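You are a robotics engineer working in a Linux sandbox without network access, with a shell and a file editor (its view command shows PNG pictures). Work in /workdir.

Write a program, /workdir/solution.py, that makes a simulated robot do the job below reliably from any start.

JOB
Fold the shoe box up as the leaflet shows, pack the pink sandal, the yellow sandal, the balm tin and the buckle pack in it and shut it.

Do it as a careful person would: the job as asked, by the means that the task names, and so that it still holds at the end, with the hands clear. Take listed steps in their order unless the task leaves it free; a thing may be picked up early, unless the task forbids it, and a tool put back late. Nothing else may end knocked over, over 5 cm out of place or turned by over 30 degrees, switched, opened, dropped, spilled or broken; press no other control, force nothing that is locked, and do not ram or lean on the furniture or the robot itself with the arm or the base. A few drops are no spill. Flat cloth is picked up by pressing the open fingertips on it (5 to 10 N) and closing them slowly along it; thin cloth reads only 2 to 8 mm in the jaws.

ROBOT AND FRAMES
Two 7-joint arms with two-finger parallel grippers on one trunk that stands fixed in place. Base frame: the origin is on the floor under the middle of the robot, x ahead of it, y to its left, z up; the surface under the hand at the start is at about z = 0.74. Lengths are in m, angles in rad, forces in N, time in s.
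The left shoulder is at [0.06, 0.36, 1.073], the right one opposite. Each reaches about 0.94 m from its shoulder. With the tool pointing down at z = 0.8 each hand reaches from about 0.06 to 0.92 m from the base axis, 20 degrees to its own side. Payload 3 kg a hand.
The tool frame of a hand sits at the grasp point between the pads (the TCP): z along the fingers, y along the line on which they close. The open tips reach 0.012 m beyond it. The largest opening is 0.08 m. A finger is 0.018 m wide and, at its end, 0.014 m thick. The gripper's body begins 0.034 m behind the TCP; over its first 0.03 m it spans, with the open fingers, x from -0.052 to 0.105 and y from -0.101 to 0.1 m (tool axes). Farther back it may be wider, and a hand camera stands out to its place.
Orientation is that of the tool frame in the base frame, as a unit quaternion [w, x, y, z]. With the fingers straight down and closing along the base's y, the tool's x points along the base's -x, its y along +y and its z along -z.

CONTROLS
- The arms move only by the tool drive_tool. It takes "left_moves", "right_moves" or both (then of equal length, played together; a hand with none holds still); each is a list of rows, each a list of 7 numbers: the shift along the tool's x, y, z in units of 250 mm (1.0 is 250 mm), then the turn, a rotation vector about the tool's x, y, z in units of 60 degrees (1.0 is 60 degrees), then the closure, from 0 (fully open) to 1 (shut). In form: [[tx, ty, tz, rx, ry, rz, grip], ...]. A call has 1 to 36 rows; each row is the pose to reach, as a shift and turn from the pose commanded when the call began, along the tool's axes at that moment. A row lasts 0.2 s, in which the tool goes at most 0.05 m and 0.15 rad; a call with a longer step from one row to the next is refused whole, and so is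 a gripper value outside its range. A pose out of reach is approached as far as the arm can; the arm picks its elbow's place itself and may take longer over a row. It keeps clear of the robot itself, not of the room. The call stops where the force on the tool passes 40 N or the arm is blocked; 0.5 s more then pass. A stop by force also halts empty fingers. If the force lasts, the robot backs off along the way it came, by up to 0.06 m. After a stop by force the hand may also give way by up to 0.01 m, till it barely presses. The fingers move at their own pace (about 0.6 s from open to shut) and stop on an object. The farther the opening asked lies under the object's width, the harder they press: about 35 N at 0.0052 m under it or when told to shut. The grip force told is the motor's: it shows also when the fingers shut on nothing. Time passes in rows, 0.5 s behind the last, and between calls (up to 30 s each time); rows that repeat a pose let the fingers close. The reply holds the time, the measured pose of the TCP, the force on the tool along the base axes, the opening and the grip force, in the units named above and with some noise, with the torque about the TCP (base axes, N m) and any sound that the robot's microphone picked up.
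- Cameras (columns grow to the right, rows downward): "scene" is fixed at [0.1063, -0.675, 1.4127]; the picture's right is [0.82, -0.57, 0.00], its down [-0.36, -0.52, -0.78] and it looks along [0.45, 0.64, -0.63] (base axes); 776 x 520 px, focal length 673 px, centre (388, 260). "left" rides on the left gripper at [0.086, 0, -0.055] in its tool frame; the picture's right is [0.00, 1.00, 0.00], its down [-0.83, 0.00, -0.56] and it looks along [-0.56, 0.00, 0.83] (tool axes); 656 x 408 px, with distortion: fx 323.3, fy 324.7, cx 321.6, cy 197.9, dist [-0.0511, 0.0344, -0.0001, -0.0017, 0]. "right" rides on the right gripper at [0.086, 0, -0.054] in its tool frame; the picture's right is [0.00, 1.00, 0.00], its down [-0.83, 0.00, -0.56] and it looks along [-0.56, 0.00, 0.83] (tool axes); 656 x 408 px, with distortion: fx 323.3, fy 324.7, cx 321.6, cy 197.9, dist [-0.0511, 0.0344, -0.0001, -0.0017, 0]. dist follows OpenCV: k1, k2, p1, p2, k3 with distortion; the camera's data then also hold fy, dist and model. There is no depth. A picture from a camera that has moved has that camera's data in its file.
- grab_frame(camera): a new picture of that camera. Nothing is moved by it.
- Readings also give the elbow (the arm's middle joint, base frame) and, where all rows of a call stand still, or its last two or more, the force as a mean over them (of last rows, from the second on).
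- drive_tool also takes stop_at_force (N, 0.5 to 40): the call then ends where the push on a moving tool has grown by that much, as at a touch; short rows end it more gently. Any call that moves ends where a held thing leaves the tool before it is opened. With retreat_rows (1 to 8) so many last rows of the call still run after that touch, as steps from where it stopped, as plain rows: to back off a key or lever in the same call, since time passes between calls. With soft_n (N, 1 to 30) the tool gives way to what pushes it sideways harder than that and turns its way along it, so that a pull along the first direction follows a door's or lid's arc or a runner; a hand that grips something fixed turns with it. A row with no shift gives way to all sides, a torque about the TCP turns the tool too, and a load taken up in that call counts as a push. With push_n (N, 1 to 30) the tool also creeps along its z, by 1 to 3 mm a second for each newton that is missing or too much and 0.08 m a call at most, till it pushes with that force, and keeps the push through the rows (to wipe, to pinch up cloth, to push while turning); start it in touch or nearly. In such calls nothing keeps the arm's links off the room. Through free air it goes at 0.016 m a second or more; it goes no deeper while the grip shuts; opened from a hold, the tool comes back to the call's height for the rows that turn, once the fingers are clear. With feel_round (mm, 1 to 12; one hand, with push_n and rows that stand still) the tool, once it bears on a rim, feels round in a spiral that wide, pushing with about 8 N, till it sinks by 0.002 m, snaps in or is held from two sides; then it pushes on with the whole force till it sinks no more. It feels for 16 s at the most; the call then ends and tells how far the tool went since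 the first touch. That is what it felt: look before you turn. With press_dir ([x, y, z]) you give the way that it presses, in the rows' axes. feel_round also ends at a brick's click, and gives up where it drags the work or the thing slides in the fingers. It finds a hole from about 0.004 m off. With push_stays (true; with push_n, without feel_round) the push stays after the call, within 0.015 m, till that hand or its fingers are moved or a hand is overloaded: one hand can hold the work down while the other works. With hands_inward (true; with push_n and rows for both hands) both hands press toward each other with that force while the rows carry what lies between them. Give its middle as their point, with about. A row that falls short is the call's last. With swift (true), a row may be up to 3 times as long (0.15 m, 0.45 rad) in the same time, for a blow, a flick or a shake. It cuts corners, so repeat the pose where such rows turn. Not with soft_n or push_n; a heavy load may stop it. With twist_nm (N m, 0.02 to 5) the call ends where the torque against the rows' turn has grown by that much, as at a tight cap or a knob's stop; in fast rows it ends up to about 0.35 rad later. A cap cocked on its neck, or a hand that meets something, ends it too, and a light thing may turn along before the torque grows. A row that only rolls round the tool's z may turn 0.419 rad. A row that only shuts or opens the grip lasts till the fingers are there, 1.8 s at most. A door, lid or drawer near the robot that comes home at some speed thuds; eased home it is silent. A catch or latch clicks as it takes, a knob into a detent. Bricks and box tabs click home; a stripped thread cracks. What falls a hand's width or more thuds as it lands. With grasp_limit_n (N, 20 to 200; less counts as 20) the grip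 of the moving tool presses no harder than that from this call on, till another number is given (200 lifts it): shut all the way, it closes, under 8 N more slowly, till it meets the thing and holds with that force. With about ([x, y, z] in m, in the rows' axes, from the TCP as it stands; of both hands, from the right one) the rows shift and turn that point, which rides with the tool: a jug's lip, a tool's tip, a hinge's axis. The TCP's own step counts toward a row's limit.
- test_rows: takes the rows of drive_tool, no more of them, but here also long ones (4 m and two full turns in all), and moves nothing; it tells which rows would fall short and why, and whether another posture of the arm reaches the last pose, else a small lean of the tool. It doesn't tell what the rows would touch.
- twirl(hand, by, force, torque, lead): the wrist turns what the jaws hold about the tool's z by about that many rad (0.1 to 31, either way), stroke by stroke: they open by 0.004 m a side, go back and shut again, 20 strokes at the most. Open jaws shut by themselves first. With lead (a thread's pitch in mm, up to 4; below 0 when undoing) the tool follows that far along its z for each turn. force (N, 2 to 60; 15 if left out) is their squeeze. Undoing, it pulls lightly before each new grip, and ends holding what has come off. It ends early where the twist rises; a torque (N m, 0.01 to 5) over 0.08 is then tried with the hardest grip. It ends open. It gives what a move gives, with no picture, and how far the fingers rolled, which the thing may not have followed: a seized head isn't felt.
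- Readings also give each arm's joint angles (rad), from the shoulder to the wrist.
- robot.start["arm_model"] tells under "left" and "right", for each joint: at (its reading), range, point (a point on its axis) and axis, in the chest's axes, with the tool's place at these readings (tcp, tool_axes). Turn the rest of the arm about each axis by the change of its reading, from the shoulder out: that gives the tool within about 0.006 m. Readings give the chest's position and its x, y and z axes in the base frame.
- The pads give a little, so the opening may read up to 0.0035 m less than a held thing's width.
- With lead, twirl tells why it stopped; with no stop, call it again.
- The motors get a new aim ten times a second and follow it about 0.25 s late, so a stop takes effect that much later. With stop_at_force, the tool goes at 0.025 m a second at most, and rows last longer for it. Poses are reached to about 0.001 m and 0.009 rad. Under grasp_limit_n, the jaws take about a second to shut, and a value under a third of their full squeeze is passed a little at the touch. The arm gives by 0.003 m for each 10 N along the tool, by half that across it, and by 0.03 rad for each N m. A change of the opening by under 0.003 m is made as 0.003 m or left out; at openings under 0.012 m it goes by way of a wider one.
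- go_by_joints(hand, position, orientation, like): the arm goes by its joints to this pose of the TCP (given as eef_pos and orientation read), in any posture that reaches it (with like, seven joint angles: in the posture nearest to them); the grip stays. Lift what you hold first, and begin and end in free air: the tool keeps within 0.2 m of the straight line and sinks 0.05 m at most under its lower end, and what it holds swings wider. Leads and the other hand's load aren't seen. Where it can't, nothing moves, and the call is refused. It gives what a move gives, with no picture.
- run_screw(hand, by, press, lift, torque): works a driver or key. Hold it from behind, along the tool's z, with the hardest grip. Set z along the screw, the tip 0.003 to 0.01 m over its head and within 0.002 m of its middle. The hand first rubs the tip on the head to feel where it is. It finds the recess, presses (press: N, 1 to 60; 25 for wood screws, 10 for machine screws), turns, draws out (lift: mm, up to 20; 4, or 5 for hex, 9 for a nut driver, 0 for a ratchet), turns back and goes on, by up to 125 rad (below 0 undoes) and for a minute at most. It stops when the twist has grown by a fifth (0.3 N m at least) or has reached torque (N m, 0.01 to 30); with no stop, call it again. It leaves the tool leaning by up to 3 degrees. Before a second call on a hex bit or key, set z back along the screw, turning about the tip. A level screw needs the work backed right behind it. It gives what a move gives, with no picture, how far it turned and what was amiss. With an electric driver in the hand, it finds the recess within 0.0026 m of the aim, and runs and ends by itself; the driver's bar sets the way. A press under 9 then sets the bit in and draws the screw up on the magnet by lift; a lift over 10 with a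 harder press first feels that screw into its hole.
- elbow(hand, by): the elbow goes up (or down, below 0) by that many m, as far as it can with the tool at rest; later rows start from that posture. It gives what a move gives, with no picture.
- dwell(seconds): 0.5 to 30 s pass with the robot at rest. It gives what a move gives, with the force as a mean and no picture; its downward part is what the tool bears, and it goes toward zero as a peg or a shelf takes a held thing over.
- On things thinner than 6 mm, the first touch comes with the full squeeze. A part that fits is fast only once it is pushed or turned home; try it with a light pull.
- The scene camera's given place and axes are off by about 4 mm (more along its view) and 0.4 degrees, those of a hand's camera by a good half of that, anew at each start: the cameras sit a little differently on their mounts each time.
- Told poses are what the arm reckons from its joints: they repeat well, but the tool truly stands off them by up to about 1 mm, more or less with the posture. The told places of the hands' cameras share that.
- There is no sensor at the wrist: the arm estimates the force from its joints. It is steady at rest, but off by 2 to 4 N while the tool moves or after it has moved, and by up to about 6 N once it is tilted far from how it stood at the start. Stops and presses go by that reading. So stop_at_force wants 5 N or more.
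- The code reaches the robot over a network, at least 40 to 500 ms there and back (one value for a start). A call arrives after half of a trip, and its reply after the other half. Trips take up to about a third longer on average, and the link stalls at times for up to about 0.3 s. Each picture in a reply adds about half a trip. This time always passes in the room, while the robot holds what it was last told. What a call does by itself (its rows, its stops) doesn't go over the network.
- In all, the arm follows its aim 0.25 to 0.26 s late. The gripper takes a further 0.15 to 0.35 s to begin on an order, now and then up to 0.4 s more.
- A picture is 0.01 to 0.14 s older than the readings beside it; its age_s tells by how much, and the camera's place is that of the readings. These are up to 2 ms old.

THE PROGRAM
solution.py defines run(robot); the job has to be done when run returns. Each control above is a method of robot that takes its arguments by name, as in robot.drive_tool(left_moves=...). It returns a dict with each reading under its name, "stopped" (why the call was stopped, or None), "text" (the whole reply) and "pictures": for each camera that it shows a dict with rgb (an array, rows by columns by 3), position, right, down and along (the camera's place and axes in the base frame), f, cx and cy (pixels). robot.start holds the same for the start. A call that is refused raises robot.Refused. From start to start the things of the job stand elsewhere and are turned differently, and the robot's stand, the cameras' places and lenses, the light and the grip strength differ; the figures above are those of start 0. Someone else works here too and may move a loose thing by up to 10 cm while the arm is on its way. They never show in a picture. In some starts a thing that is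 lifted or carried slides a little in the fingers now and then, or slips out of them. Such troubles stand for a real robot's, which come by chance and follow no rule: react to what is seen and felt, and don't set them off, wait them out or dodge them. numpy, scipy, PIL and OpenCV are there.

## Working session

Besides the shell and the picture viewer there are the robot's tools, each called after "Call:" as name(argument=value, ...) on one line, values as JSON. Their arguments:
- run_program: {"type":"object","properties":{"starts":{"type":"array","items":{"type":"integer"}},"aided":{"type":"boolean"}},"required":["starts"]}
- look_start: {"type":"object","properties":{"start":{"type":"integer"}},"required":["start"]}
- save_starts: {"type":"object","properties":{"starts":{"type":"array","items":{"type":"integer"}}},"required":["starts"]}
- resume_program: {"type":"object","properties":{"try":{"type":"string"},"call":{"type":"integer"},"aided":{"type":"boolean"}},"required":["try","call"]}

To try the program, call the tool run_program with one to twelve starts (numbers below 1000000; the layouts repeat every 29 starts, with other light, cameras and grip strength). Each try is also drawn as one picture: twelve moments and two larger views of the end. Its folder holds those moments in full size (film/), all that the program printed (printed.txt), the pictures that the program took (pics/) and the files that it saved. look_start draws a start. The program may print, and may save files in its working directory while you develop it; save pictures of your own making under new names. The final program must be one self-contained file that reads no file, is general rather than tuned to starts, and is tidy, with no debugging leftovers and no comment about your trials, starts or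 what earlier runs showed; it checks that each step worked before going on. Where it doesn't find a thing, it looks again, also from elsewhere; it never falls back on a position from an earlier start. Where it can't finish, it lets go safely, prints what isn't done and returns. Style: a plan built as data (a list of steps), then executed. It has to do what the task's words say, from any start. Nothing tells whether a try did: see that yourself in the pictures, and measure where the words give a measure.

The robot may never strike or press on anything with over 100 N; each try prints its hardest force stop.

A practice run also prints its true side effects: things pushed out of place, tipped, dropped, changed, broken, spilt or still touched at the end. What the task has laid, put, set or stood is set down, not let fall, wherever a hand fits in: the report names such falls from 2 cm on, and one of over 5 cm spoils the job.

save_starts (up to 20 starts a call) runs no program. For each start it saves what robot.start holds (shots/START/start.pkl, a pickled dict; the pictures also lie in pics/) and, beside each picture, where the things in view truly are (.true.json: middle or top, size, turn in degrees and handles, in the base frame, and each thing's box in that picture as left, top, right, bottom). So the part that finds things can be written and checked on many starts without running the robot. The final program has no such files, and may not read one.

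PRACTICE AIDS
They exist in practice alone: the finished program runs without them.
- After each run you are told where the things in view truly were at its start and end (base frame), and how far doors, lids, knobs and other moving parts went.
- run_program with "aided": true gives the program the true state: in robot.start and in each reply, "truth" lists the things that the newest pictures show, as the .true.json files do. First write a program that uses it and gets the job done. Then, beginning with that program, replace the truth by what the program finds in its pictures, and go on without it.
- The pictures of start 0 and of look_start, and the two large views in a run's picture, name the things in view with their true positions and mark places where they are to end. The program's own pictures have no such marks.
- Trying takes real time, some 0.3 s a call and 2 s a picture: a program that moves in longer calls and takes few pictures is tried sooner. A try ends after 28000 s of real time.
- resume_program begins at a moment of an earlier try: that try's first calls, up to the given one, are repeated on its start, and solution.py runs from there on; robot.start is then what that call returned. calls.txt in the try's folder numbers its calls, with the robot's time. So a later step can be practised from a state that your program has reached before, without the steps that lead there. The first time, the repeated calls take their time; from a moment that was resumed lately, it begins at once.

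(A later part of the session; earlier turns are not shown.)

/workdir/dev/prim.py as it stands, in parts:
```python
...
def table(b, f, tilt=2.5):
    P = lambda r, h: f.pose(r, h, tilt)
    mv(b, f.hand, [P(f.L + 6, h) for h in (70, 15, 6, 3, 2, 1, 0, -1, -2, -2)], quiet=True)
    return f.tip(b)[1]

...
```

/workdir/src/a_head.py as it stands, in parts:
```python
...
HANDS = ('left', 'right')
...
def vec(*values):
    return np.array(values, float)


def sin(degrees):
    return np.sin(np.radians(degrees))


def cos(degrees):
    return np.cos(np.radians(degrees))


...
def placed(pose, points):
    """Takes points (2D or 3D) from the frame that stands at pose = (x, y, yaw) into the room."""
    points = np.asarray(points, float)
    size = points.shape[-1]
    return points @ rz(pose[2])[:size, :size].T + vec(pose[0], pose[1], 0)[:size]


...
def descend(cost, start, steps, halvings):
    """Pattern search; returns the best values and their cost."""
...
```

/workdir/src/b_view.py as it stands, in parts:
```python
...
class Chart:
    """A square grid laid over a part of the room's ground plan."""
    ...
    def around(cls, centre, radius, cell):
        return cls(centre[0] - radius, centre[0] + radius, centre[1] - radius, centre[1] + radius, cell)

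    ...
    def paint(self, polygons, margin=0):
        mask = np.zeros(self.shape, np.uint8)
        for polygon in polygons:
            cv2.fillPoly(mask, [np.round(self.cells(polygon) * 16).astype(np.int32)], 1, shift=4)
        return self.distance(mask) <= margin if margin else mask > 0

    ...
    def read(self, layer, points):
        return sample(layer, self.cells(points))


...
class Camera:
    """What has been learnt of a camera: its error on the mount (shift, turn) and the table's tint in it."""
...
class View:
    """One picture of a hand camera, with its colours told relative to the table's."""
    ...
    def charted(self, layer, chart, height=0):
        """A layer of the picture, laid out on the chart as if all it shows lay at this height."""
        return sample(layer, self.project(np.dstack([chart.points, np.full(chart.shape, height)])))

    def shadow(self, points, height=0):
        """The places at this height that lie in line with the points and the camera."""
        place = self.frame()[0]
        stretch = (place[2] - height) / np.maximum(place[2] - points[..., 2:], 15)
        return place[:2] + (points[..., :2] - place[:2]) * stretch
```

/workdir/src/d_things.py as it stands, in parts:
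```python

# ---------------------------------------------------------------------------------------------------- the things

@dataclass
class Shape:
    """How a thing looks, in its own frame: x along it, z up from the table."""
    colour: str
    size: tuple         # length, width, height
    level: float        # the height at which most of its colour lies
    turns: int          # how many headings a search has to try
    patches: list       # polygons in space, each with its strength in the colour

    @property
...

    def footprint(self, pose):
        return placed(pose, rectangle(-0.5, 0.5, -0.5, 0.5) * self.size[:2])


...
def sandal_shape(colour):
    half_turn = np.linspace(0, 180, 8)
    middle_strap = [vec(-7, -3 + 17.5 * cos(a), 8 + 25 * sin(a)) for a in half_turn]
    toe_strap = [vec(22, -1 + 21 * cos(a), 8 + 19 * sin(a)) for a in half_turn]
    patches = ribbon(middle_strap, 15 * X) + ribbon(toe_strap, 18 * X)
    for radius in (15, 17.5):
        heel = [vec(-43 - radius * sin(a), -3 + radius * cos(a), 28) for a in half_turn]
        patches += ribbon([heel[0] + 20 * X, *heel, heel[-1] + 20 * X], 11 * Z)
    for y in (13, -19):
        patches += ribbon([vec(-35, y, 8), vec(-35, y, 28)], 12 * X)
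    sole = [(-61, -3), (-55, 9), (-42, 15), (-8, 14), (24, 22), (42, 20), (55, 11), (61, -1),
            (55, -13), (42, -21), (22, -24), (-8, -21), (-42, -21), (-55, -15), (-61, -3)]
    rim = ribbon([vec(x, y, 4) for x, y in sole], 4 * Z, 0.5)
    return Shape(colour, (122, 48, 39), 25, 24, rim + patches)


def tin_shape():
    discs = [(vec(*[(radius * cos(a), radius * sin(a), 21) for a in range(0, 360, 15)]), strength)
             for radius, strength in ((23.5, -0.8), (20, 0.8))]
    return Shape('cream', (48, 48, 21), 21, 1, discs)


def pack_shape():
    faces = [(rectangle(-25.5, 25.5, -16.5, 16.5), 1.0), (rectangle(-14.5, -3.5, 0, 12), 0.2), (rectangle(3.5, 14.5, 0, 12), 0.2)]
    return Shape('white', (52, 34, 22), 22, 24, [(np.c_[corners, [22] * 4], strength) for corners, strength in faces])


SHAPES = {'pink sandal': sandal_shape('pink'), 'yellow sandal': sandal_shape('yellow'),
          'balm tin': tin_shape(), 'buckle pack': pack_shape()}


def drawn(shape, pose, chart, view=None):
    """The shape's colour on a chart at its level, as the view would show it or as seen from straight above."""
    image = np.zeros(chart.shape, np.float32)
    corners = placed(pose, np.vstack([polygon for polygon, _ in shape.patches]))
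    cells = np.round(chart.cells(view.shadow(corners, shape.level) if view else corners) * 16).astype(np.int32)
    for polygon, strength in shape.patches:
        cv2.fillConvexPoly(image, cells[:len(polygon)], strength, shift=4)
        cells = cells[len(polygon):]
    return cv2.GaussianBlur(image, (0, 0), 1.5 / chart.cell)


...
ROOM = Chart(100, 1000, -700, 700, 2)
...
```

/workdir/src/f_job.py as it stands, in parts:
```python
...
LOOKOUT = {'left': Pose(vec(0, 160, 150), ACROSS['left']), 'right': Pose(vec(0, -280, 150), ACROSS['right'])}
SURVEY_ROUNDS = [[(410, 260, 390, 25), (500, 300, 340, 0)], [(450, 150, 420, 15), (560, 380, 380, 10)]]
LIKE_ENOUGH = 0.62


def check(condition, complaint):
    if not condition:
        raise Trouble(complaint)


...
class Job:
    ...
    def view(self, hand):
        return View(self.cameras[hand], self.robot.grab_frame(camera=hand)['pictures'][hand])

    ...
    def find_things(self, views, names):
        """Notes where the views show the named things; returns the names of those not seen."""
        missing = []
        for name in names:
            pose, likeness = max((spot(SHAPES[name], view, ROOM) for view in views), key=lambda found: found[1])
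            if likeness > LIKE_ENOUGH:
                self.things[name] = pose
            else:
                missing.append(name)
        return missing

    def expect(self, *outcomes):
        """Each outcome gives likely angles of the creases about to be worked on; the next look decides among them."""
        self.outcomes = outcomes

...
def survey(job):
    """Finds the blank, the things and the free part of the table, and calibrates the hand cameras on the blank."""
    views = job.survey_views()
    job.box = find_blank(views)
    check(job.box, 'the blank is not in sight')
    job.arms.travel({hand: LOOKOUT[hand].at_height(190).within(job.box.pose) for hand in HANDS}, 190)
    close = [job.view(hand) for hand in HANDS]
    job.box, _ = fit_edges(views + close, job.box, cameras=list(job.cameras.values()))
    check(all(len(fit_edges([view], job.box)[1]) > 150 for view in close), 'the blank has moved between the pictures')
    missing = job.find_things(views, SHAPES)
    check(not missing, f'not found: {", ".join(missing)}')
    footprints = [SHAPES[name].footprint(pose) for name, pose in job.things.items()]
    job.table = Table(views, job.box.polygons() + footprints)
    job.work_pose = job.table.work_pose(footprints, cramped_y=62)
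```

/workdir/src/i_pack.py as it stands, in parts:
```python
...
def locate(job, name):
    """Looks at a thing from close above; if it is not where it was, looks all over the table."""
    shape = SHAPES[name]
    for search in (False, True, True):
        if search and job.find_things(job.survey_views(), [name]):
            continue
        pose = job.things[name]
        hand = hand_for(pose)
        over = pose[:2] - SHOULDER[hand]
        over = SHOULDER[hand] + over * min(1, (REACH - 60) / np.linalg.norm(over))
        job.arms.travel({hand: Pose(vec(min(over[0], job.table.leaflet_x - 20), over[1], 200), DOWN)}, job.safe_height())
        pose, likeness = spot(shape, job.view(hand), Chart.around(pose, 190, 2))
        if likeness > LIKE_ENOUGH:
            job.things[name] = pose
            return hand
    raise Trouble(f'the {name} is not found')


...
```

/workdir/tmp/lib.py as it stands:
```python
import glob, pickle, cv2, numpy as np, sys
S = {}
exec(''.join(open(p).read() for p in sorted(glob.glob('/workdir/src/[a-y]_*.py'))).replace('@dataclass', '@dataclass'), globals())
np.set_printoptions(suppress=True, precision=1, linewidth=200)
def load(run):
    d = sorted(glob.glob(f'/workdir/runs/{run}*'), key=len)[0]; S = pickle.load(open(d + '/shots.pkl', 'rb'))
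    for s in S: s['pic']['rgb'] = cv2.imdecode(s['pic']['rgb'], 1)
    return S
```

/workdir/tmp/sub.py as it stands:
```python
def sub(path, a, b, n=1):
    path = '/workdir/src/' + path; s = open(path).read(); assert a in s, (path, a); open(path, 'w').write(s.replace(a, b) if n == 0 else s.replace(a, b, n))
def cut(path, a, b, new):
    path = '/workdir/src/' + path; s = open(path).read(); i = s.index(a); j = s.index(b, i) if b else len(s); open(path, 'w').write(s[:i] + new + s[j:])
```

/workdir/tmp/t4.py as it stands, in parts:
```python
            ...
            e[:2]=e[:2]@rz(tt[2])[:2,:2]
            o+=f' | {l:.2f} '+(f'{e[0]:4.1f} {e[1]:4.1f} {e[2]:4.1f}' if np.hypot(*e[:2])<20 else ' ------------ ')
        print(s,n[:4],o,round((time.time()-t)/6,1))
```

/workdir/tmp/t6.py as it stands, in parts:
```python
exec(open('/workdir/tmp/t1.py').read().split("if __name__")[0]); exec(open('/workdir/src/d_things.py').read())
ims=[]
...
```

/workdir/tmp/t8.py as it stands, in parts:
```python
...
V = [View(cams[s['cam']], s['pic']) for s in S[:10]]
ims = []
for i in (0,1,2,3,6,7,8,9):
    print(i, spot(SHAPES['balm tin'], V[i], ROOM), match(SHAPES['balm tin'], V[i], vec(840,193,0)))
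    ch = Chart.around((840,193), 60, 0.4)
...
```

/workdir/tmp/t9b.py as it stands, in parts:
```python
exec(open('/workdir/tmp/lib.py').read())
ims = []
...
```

View /workdir/tmp/a.png

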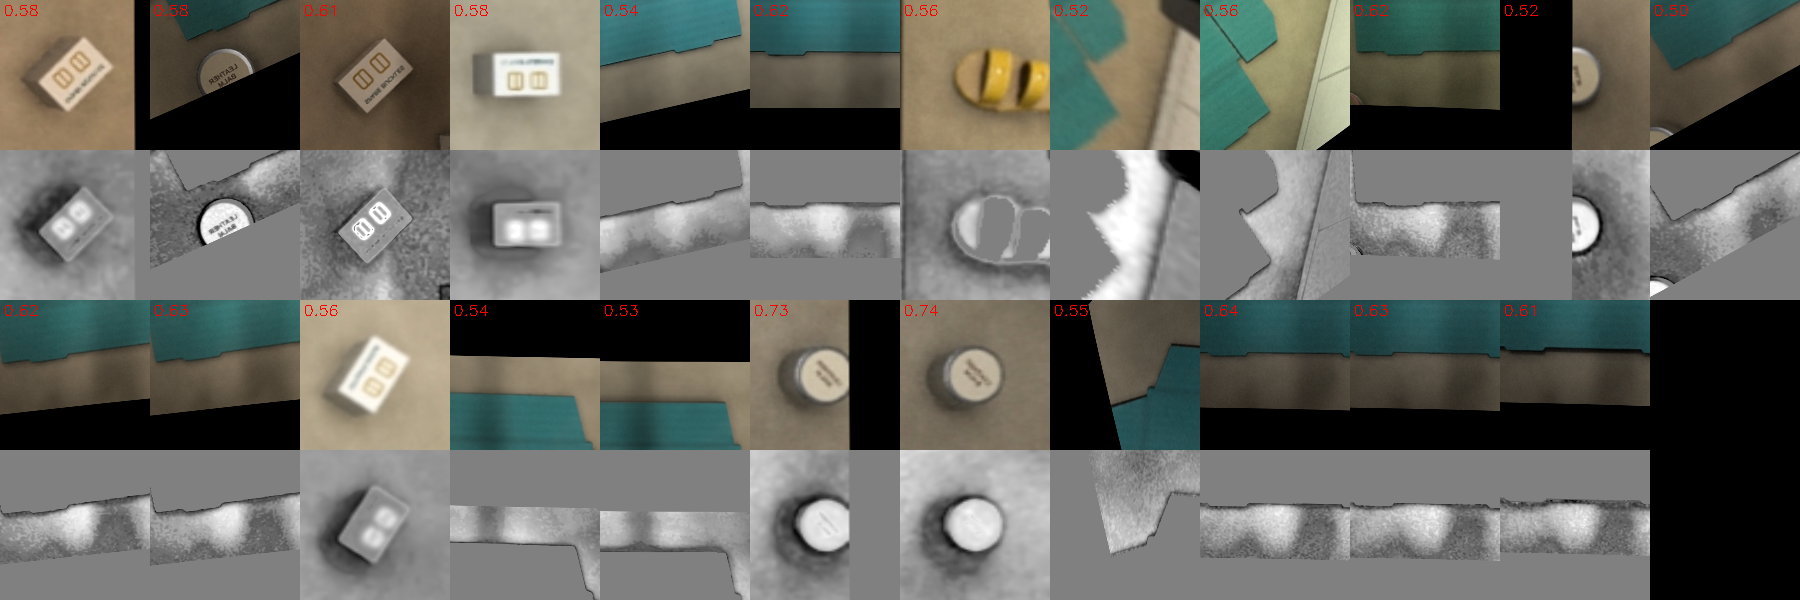

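```bash
cd /workdir/tmp; cat > x3.py <<'E'
from sub import *
cut('d_things.py', '@dataclass\nclass Shape', '    def footprint', '''@dataclass
class Shape:
    """How a thing looks, in its own frame: x along it, z up from the table."""
    size: tuple         # length, width, height
    level: float        # the height at which most of its colour lies
    turns: int          # how many headings a search has to try
    patches: dict       # for each of its colours polygons in space, each with its strength in that colour

''')
sub('d_things.py', "Shape(colour, (122, 48, 39), 25, 24, rim + patches)", "Shape((122, 48, 39), 25, 24, {colour: rim + patches})")
cut('d_things.py', 'def tin_shape', 'def pack_shape', '''def tin_shape():
    rim, label = (vec(*[(radius * cos(a), radius * sin(a), 21) for a in range(0, 360, 15)]) for radius in (24, 20.5))
    return Shape((48, 48, 21), 21, 1, {'white': [(rim, 1.0), (label, 0.3)], 'cream': [(rim, -0.7), (label, 0.8)]})


''')
sub('d_things.py', "Shape('white', (52, 34, 22), 22, 24, [(np.c_[corners, [22] * 4], strength) for corners, strength in faces])", "Shape((52, 34, 22), 22, 24, {'white': [(np.c_[corners, [22] * 4], strength) for corners, strength in faces]})")
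cut('d_things.py', 'def drawn', '# ------', '''def drawn(shape, colour, pose, chart, view=None):
    """One colour of the shape on a chart at its level, as the view would show it or as seen from straight above."""
    image = np.zeros(chart.shape, np.float32)
    corners = placed(pose, np.vstack([polygon for polygon, _ in shape.patches[colour]]))
    cells = np.round(chart.cells(view.shadow(corners, shape.level) if view else corners) * 16).astype(np.int32)
    for polygon, strength in shape.patches[colour]:
        cv2.fillConvexPoly(image, cells[:len(polygon)], strength, shift=4)
        cells = cells[len(polygon):]
    return cv2.GaussianBlur(image, (0, 0), 1.5 / chart.cell)


def seen(shape, colour, chart, view):
    return cv2.GaussianBlur(view.charted(view.colours[colour], chart, shape.level), (0, 0), 0.9 / chart.cell)


def match(shape, view, pose):
    """Refines a thing's pose in a view; also gives the likeness, at most 1."""
    chart = Chart.around(pose, shape.size[0] * 0.5 + 35, 0.8)
    plain = 'white' in shape.patches
    window = chart.paint([shape.footprint(pose)], 9 if plain else 30)
    layers = {colour: seen(shape, colour, chart, view)[window] for colour in shape.patches}

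    def likeness(colour, values):
        a, b = (layer - layer.mean() for layer in (layers[colour], drawn(shape, colour, values, chart, view)[window]))
        return (a @ b) / np.sqrt((a @ a + 0.002 * a.size) * (b @ b) + 1e-9)

    pose, lowest = descend(lambda values: -np.mean([likeness(colour, values) for colour in layers]),
                           pose, (3, 3, 6 * (shape.turns > 1)), 4)
    distance = chart.distance(chart.paint([shape.footprint(pose)]))
    standing_free = view.charted(view.table | view.teal, chart, shape.level)[(distance > 8) & (distance < 22)].mean()
    return pose, -lowest * min(1, 0.2 + standing_free if plain else 1)


def spot(shape, view, chart):
    """The likeliest pose of a thing within the chart, and its likeness."""
    patch = Chart.around((0, 0), shape.size[0] * 0.55 + 6, chart.cell)
    area = patch.shape[0] * patch.shape[1]
    yaws = np.arange(shape.turns) * 360 / shape.turns
    scores = [0] * shape.turns
    for colour in shape.patches:
        layer = seen(shape, colour, chart, view)
        mean, square = (cv2.matchTemplate(image, np.ones(patch.shape, np.float32), cv2.TM_CCORR) for image in (layer, layer ** 2))
        spread = np.sqrt(np.maximum(square - mean ** 2 / area, 0) + 0.002 * area)
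        for k, yaw in enumerate(yaws):
            template = drawn(shape, colour, (0, 0, yaw), patch)
            template -= template.mean()
            scores[k] += cv2.matchTemplate(layer, template / np.linalg.norm(template), cv2.TM_CCORR) / spread
    guesses = []
    for _ in range(4):
        k, row, column = np.unravel_index(np.argmax(scores), np.shape(scores))
        guesses.append((*(chart.corner + ((column, row) + patch.cells((0, 0))) * chart.cell), yaws[k]))
        cv2.circle(scores[k], (int(column), int(row)), int(30 / chart.cell), -1, -1)
    return max((match(shape, view, pose) for pose in guesses), key=lambda found: found[1])


''')
E
python3 x3.py; cat > t9.py <<'E'
exec(open('/workdir/tmp/lib.py').read())
import time
name = sys.argv[1].replace('_', ' ')
for run in sys.argv[2:]:
    S = load(run); cams = {h: Camera(np.zeros(6)) for h in HANDS}; o = run
    for i, s in enumerate(S[:4] + S[4:][-40::10]):
        v = View(cams[s['cam']], s['pic']); t = [t for t in s['truth'] or [] if t['name'] == name]
        p, l = spot(SHAPES[name], v, ROOM)
        e = np.hypot(*(p[:2] - np.array(t[0]['centre'][:2]) * 1000)) if t else 999
        o += f" | {l:.2f}" + (f" e{e:.1f}" if e < 20 else ' x')
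    print(o)
E
time python3 t9.py balm_tin 080_start14 080_start0 080_start10 080_start13 080_start15 080_start21 080_start27 080_start5 074_start2 061_start16;  time python3 t9.py buckle_pack 080_start14 080_start0 080_start10 080_start13 080_start15 080_start21 080_start27 080_start5 074_start2 061_start16
```

```text
080_start14 | 0.36 x | 0.55 x | 0.72 e2.0 | 0.67 e1.9 | 0.46 x | 0.73 e2.0 | 0.33 x | 0.47 x
080_start0 | 0.85 e2.0 | 0.59 x | 0.81 e2.6 | 0.34 x | 0.37 x | 0.37 x
080_start10 | 0.81 e4.2 | 0.59 x | 0.84 e2.6 | 0.59 x | 0.51 e1.3 | 0.57 x
080_start13 | 0.85 e2.8 | 0.36 x | 0.82 e2.6 | 0.53 x | 0.40 x | 0.25 x
080_start15 | 0.80 e2.8 | 0.58 x | 0.80 e3.4 | 0.54 x | 0.76 e3.1
080_start21 | 0.79 e5.1 | 0.59 x | 0.80 e4.4 | 0.39 x | 0.41 x | 0.40 x
080_start27 | 0.84 e7.3 | 0.32 x | 0.85 e5.3 | 0.52 x | 0.53 x | 0.40 x
080_start5 | 0.81 e4.3 | 0.57 x | 0.45 e2.7 | 0.57 x | 0.36 x | 0.37 x | 0.38 x
074_start2 | 0.85 e3.3 | 0.56 x | 0.84 e3.2 | 0.57 x | 0.31 x | 0.33 x | 0.51 x | 0.86 e7.1
061_start16 | 0.66 e2.8 | 0.59 x | 0.75 e1.7 | 0.51 x | 0.50 x | 0.44 x | 0.45 x | 0.38 x
080_start14 | 0.55 x | 0.87 e2.1 | 0.61 x | 0.85 e2.5 | 0.87 e5.3 | 0.63 x | 0.47 x | 0.87 e5.6
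080_start0 | 0.39 x | 0.94 e1.6 | 0.52 x | 0.59 x | 0.51 x | 0.48 x
080_start10 | 0.62 x | 0.87 e6.7 | 0.49 x | 0.86 e4.7 | 0.47 x | 0.85 e3.5
080_start13 | 0.63 x | 0.65 x | 0.64 x | 0.84 e6.2 | 0.26 x | 0.36 x
080_start15 | 0.40 x | 0.88 e3.0 | 0.52 x | 0.87 e1.8 | 0.47 x
080_start21 | 0.46 x | 0.94 e5.2 | 0.62 x | 0.49 x | 0.48 x | 0.47 x
080_start27 | 0.61 x | 0.51 x | 0.93 e11.7 | 0.84 e4.8 | 0.94 e6.9 | 0.40 x
080_start5 | 0.48 x | 0.82 e1.5 | 0.47 x | 0.84 e2.2 | 0.86 e12.6 | 0.47 x | 0.47 x
074_start2 | 0.61 x | 0.88 e2.7 | 0.65 x | 0.86 e2.2 | 0.40 x | 0.39 x | 0.88 e2.3 | 0.57 x
061_start16 | 0.67 x | 0.86 e4.3 | 0.65 x | 0.86 e4.5 | 0.83 e3.0 | 0.28 x | 0.30 x | 0.28 x
real	0m14.545s
user	0m14.019s
sys	0m0.897s

real	0m14.612s
user	0m14.636s
sys	0m0.249s
```

```bash
cd /workdir/tmp; cat > x3.py <<'E'
from sub import *
sub('d_things.py', '''def spot(shape, view, chart):
    """The likeliest pose of a thing within the chart, and its likeness."""''', '''def candidates(shape, view, chart, count):
    """The likeliest poses of a shape within the chart, each with its likeness."""''')
sub('d_things.py', "    for _ in range(4):\n        k, row", "    for _ in range(count):\n        k, row")
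sub('d_things.py', "    return max((match(shape, view, pose) for pose in guesses), key=lambda found: found[1])\n", '''    return [match(shape, view, pose) for pose in guesses]


def spot(name, view, chart):
    """The likeliest pose of a thing within the chart, and its likeness; what is more like its rival does not count."""
    found = sorted(candidates(SHAPES[name], view, chart, 4), key=lambda candidate: -candidate[1])
    for pose, likeness in found:
        if name not in RIVALS or likeness > candidates(SHAPES[RIVALS[name]], view, Chart.around(pose, 50, 2), 1)[0][1]:
            break
    return pose, likeness
''')
sub('d_things.py', "'buckle pack': pack_shape()}\n", "'buckle pack': pack_shape()}\nRIVALS = {'balm tin': 'buckle pack', 'buckle pack': 'balm tin'}\n")
sub('f_job.py', "spot(SHAPES[name], view, ROOM)", "spot(name, view, ROOM)")
sub('i_pack.py', "spot(shape, job", "spot(name, job", 0)
sub('f_job.py', "[[(410, 260, 390, 25), (500, 300, 340, 0)], [(450, 150, 420, 15), (560, 380, 380, 10)]]", "[[(410, 260, 390, 25), (500, 300, 340, 0)], [(450, 150, 420, 15), (560, 380, 380, 10)],\n                 [(380, 380, 340, 20), (660, 240, 350, 0)]]")
sub('f_job.py', """    missing = job.find_things(views, SHAPES)
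""", """    missing = [name for name in job.find_things(views, SHAPES) if name not in job.things]
""")
E
python3 x3.py; sed -i 's/spot(SHAPES\[name\]/spot(name/' t9.py; R="080_start14 080_start0 080_start10 080_start13 080_start27 074_start2 061_start16"; for n in balm_tin buckle_pack pink_sandal yellow_sandal; do python3 t9.py $n $R; done; cd ..; ./build.py
```

```text
080_start14 | 0.23 x | 0.19 x | 0.72 e2.0 | 0.67 e1.9 | 0.46 x | 0.73 e2.0 | 0.17 x | 0.47 x
080_start0 | 0.85 e2.0 | 0.14 x | 0.81 e2.6 | 0.22 x | 0.32 x | 0.37 x
080_start10 | 0.81 e4.2 | 0.38 x | 0.84 e2.6 | 0.34 x | 0.51 e1.3 | 0.25 x
080_start13 | 0.85 e2.8 | 0.28 x | 0.82 e2.6 | 0.31 x | 0.40 x | 0.19 x
080_start27 | 0.84 e7.3 | 0.30 x | 0.85 e5.3 | 0.22 x | 0.39 x | 0.40 x
074_start2 | 0.85 e3.3 | 0.37 x | 0.84 e3.2 | 0.35 x | 0.31 x | 0.32 x | 0.32 x | 0.86 e7.1
061_start16 | 0.66 e2.8 | 0.26 e2.9 | 0.75 e1.7 | 0.20 x | 0.16 x | 0.44 x | 0.45 x | 0.38 x
080_start14 | 0.55 x | 0.87 e2.1 | 0.58 x | 0.85 e2.5 | 0.87 e5.3 | 0.62 x | 0.47 x | 0.87 e5.6
080_start0 | 0.39 x | 0.94 e1.6 | 0.52 x | 0.59 x | 0.51 x | 0.48 x
080_start10 | 0.39 x | 0.87 e6.7 | 0.49 x | 0.86 e4.7 | 0.47 x | 0.85 e3.5
080_start13 | 0.13 x | 0.65 x | 0.63 x | 0.84 e6.2 | 0.26 x | 0.36 x
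080_start27 | 0.59 x | 0.51 x | 0.93 e11.7 | 0.84 e4.8 | 0.94 e6.9 | 0.40 x
074_start2 | 0.51 x | 0.88 e2.7 | 0.65 x | 0.86 e2.2 | 0.40 x | 0.39 x | 0.88 e2.3 | 0.53 x
061_start16 | 0.67 x | 0.86 e4.3 | 0.62 x | 0.86 e4.5 | 0.83 e3.0 | 0.28 x | 0.30 x | 0.28 x
080_start14 | 0.90 e2.2 | 0.37 x | 0.88 e2.8 | 0.38 x | 0.41 x | 0.89 e3.6 | 0.89 e2.3 | 0.38 x
080_start0 | 0.92 e4.5 | 0.35 x | 0.34 x | 0.34 x | 0.48 x | 0.57 x
080_start10 | 0.50 x | 0.39 x | 0.82 e1.3 | 0.55 x | 0.66 x | 0.17 x
080_start13 | 0.93 e1.7 | 0.52 x | 0.93 e0.9 | 0.62 x | 0.68 x | 0.39 x
080_start27 | 0.89 e7.2 | 0.46 x | 0.90 e4.8 | 0.57 x | 0.67 x | 0.36 x
074_start2 | 0.92 e3.4 | 0.48 x | 0.92 e3.8 | 0.44 x | 0.19 x | 0.25 x | 0.26 x | 0.90 e6.9
061_start16 | 0.92 e1.4 | 0.47 x | 0.68 x | 0.47 x | 0.18 x | 0.73 x | 0.68 x | 0.72 x
080_start14 | 0.56 x | 0.88 e4.0 | 0.01 x | 0.89 e3.6 | 0.49 x | 0.01 x | 0.54 x | 0.50 x
080_start0 | 0.39 e5.0 | 0.79 e5.2 | 0.10 x | 0.87 e3.9 | 0.38 x | 0.16 x
080_start10 | 0.75 x | 0.90 e5.4 | 0.07 x | 0.91 e4.4 | 0.55 x | 0.00 x
080_start13 | 0.63 x | 0.81 e1.9 | 0.50 x | 0.84 e1.9 | 0.10 x | 0.00 x
080_start27 | 0.62 x | 0.83 e3.1 | 0.50 x | 0.86 e2.7 | 0.52 x | 0.10 x
074_start2 | 0.51 x | 0.85 e2.8 | 0.00 x | 0.85 e3.0 | 0.39 x | 0.41 x | 0.93 e3.2 | 0.75 e8.6
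061_start16 | 0.09 x | 0.87 e4.3 | 0.11 x | 0.42 x | 0.00 x | 0.04 x | 0.02 x | 0.11 x
```

```bash
cd /workdir/tmp; cat > x3.py <<'E'
from sub import *
sub('d_things.py', "min(1, 0.2 + standing_free if plain else 1)", "min(1, standing_free + (0.2 if plain else 0.35))")
E
python3 x3.py; R="080_start14 080_start0 080_start10 080_start13 080_start27 074_start2 061_start16"; for n in pink_sandal yellow_sandal; do python3 t9.py $n $R; done; sed -e "s/spot(SHAPES\['balm tin'\]/spot(NAME/; s/0.5 < l < 0.76/0.56 < l < 0.76/; s/^ims = \[\]/ims = []\nfor NAME, C in (('pink sandal','pink'),('yellow sandal','yellow'),('buckle pack','white')):\n  exec('''/" t9b.py >/dev/null
cat > t9b.py <<'E'
exec(open('/workdir/tmp/lib.py').read())
ims = []
for run in sys.argv[1:]:
  S = load(run); cams = {h: Camera(np.zeros(6)) for h in HANDS}; o = run
  for i, s in enumerate(S[:4] + S[4:][-40::10]):
    v = View(cams[s['cam']], s['pic'])
    for NAME, C in (('pink sandal','pink'),('yellow sandal','yellow'),('buckle pack','white')):
        p, l = spot(NAME, v, ROOM)
        if 0.58 < l < 0.78:
            ch = Chart.around(p, 90, 1.2); a = v.charted(s['pic']['rgb'].astype(np.float32), ch, 21)[:, :, ::-1]; b = v.charted(v.colours[C], ch, 21)
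            im = np.vstack([a, np.dstack([(b*120+128)]*3)]).clip(0, 255).astype(np.uint8).copy(); cv2.putText(im, f'{C} {l:.2f}', (3, 15), 0, 0.5, (0, 0, 255), 1); ims.append(im[:300, :150])
ims = ims[:24]
while len(ims) % 12: ims.append(ims[0] * 0)
cv2.imwrite('/workdir/tmp/a.png', np.vstack([np.hstack(ims[k:k + 12]) for k in range(0, len(ims), 12)]))
E
python3 t9b.py $R
```

```text
080_start14 | 0.90 e2.2 | 0.18 x | 0.88 e2.8 | 0.27 x | 0.26 x | 0.89 e3.6 | 0.89 e2.3 | 0.24 x
080_start0 | 0.92 e4.5 | 0.23 x | 0.31 x | 0.20 x | 0.43 x | 0.46 x
080_start10 | 0.18 x | 0.14 x | 0.82 e1.3 | 0.30 x | 0.47 x | 0.17 x
080_start13 | 0.93 e1.7 | 0.18 x | 0.93 e0.9 | 0.38 x | 0.26 x | 0.22 x
080_start27 | 0.89 e7.2 | 0.27 x | 0.90 e4.8 | 0.31 x | 0.35 x | 0.18 x
074_start2 | 0.92 e3.4 | 0.25 x | 0.92 e3.8 | 0.27 x | 0.12 x | 0.19 x | 0.23 x | 0.90 e6.9
061_start16 | 0.92 e1.4 | 0.30 x | 0.68 x | 0.28 x | 0.18 x | 0.54 x | 0.54 x | 0.55 x
080_start14 | 0.54 x | 0.88 e4.0 | 0.01 x | 0.89 e3.6 | 0.32 x | 0.00 x | 0.52 x | 0.33 x
080_start0 | 0.19 e19.8 | 0.79 e5.2 | 0.06 x | 0.87 e3.9 | 0.35 x | 0.10 x
080_start10 | 0.66 x | 0.90 e5.4 | 0.04 x | 0.91 e4.4 | 0.33 x | 0.00 x
080_start13 | 0.51 x | 0.81 e1.9 | 0.47 x | 0.84 e1.9 | 0.06 x | 0.00 x
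080_start27 | 0.47 x | 0.83 e3.1 | 0.47 x | 0.86 e2.7 | 0.19 x | 0.08 x
074_start2 | 0.50 x | 0.85 e2.8 | 0.00 x | 0.85 e3.0 | 0.32 x | 0.30 x | 0.93 e3.2 | 0.64 e8.6
061_start16 | 0.04 x | 0.87 e4.3 | 0.08 x | 0.26 x | 0.00 x | 0.02 x | 0.01 x | 0.08 x
```

View /workdir/tmp/a.png

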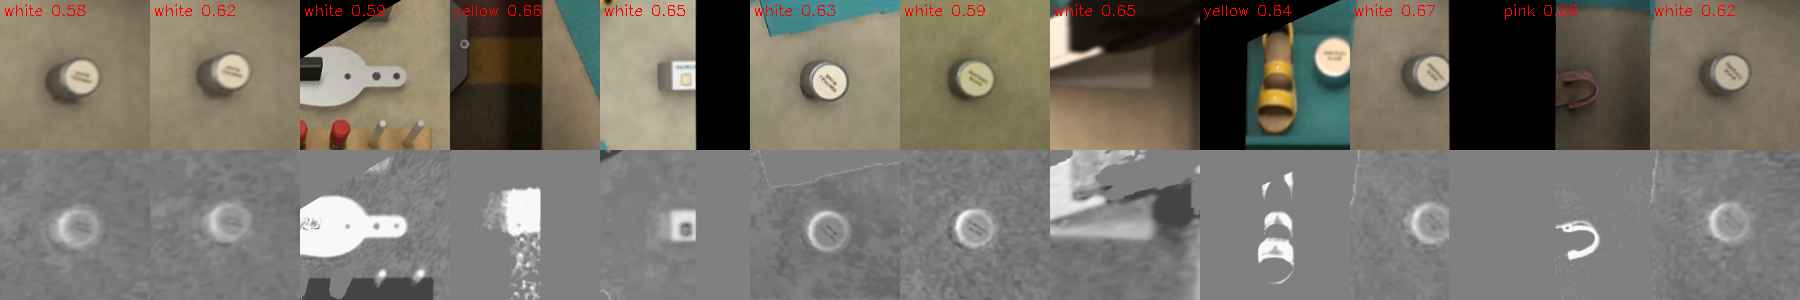

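```bash
cd /workdir/tmp; cat > x3.py <<'E'
from sub import *
cut('d_things.py', 'def spot(', '# ------', '''def spot(name, views, chart, leniency=0):
    """The pose of a thing within the chart, or None; what looks more like its rival does not count."""
    found = [(pose, likeness, view) for view in views for pose, likeness in candidates(SHAPES[name], view, chart, 4)]
    for pose, likeness, view in sorted(found, key=lambda candidate: -candidate[1]):
        if likeness > SHAPES[name].enough - leniency:
            if name not in RIVALS or likeness > candidates(SHAPES[RIVALS[name]], view, Chart.around(pose, 50, 2), 1)[0][1]:
                return pose
    return None


''')
sub('d_things.py', "    patches: dict ", "    enough: float       # the likeness from which on a find is believed\n    patches: dict ")
sub('d_things.py', "25, 24, {colour", "25, 24, 0.7, {colour")
sub('d_things.py', "21, 1, {'white'", "21, 1, 0.58, {'white'")
sub('d_things.py', "    return Shape((52, 34, 22), 22, 24, {'white': [(np.c_[corners, [22] * 4], strength) for corners, strength in faces]})",
 "    patches = [(np.c_[corners, [22] * 4], strength) for corners, strength in faces]\n    return Shape((52, 34, 22), 22, 24, 0.7, {'white': patches})")
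sub('f_job.py', "LIKE_ENOUGH = 0.62\n", "")
cut('f_job.py', "        missing = []\n        for name in names:", "    def expect", '''        poses = {name: spot(name, views, ROOM) for name in names}
        self.things |= {name: pose for name, pose in poses.items() if pose is not None}
        return [name for name, pose in poses.items() if pose is None]

''')
sub('i_pack.py', """        pose, likeness = spot(name, job.view(hand), Chart.around(pose, 190, 2))
        if likeness > LIKE_ENOUGH:
""", """        pose = spot(name, [job.view(hand)], Chart.around(pose, 190, 2))
        if pose is not None:
""")
sub('i_pack.py', "    shape = SHAPES[name]\n    for search", "    for search")
sub('i_pack.py', """        pose, likeness = spot(name, job.view(hand), Chart.around((x, y), 190, 2))
        check(likeness > LIKE_ENOUGH - 0.1, f'the {name} is no longer under the hand')
""", """        pose = spot(name, [job.view(hand)], Chart.around((x, y), 190, 2), leniency=0.1)
        check(pose is not None, f'the {name} is no longer under the hand')
""")
E
python3 x3.py; cd ..; ./build.py; grep -n LIKE_ENOUGH solution.py; cat > tmp/t9.py <<'E'
exec(open('/workdir/tmp/lib.py').read())
for run in sys.argv[1:]:
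    S = load(run); cams = {h: Camera(np.zeros(6)) for h in HANDS}; V = [View(cams[s['cam']], s['pic']) for s in S[:4]]
    print(run, [spot(n, V, ROOM) for n in SHAPES])
E
python3 tmp/t9.py 080_start14 080_start13
```

```text
080_start14 [array([549.2, 348.8,  63.8]), array([ 530.6, -389.3,  199.5]), array([838. , 193.2,   0. ]), array([ 600.1, -239.8,  276. ])]
080_start13 [array([506.1, 387.3, 201. ]), array([ 642.2, -374.3,  329.2]), array([670. , 390.8,   0. ]), array([ 766.8, -283.2,  360. ])]
```

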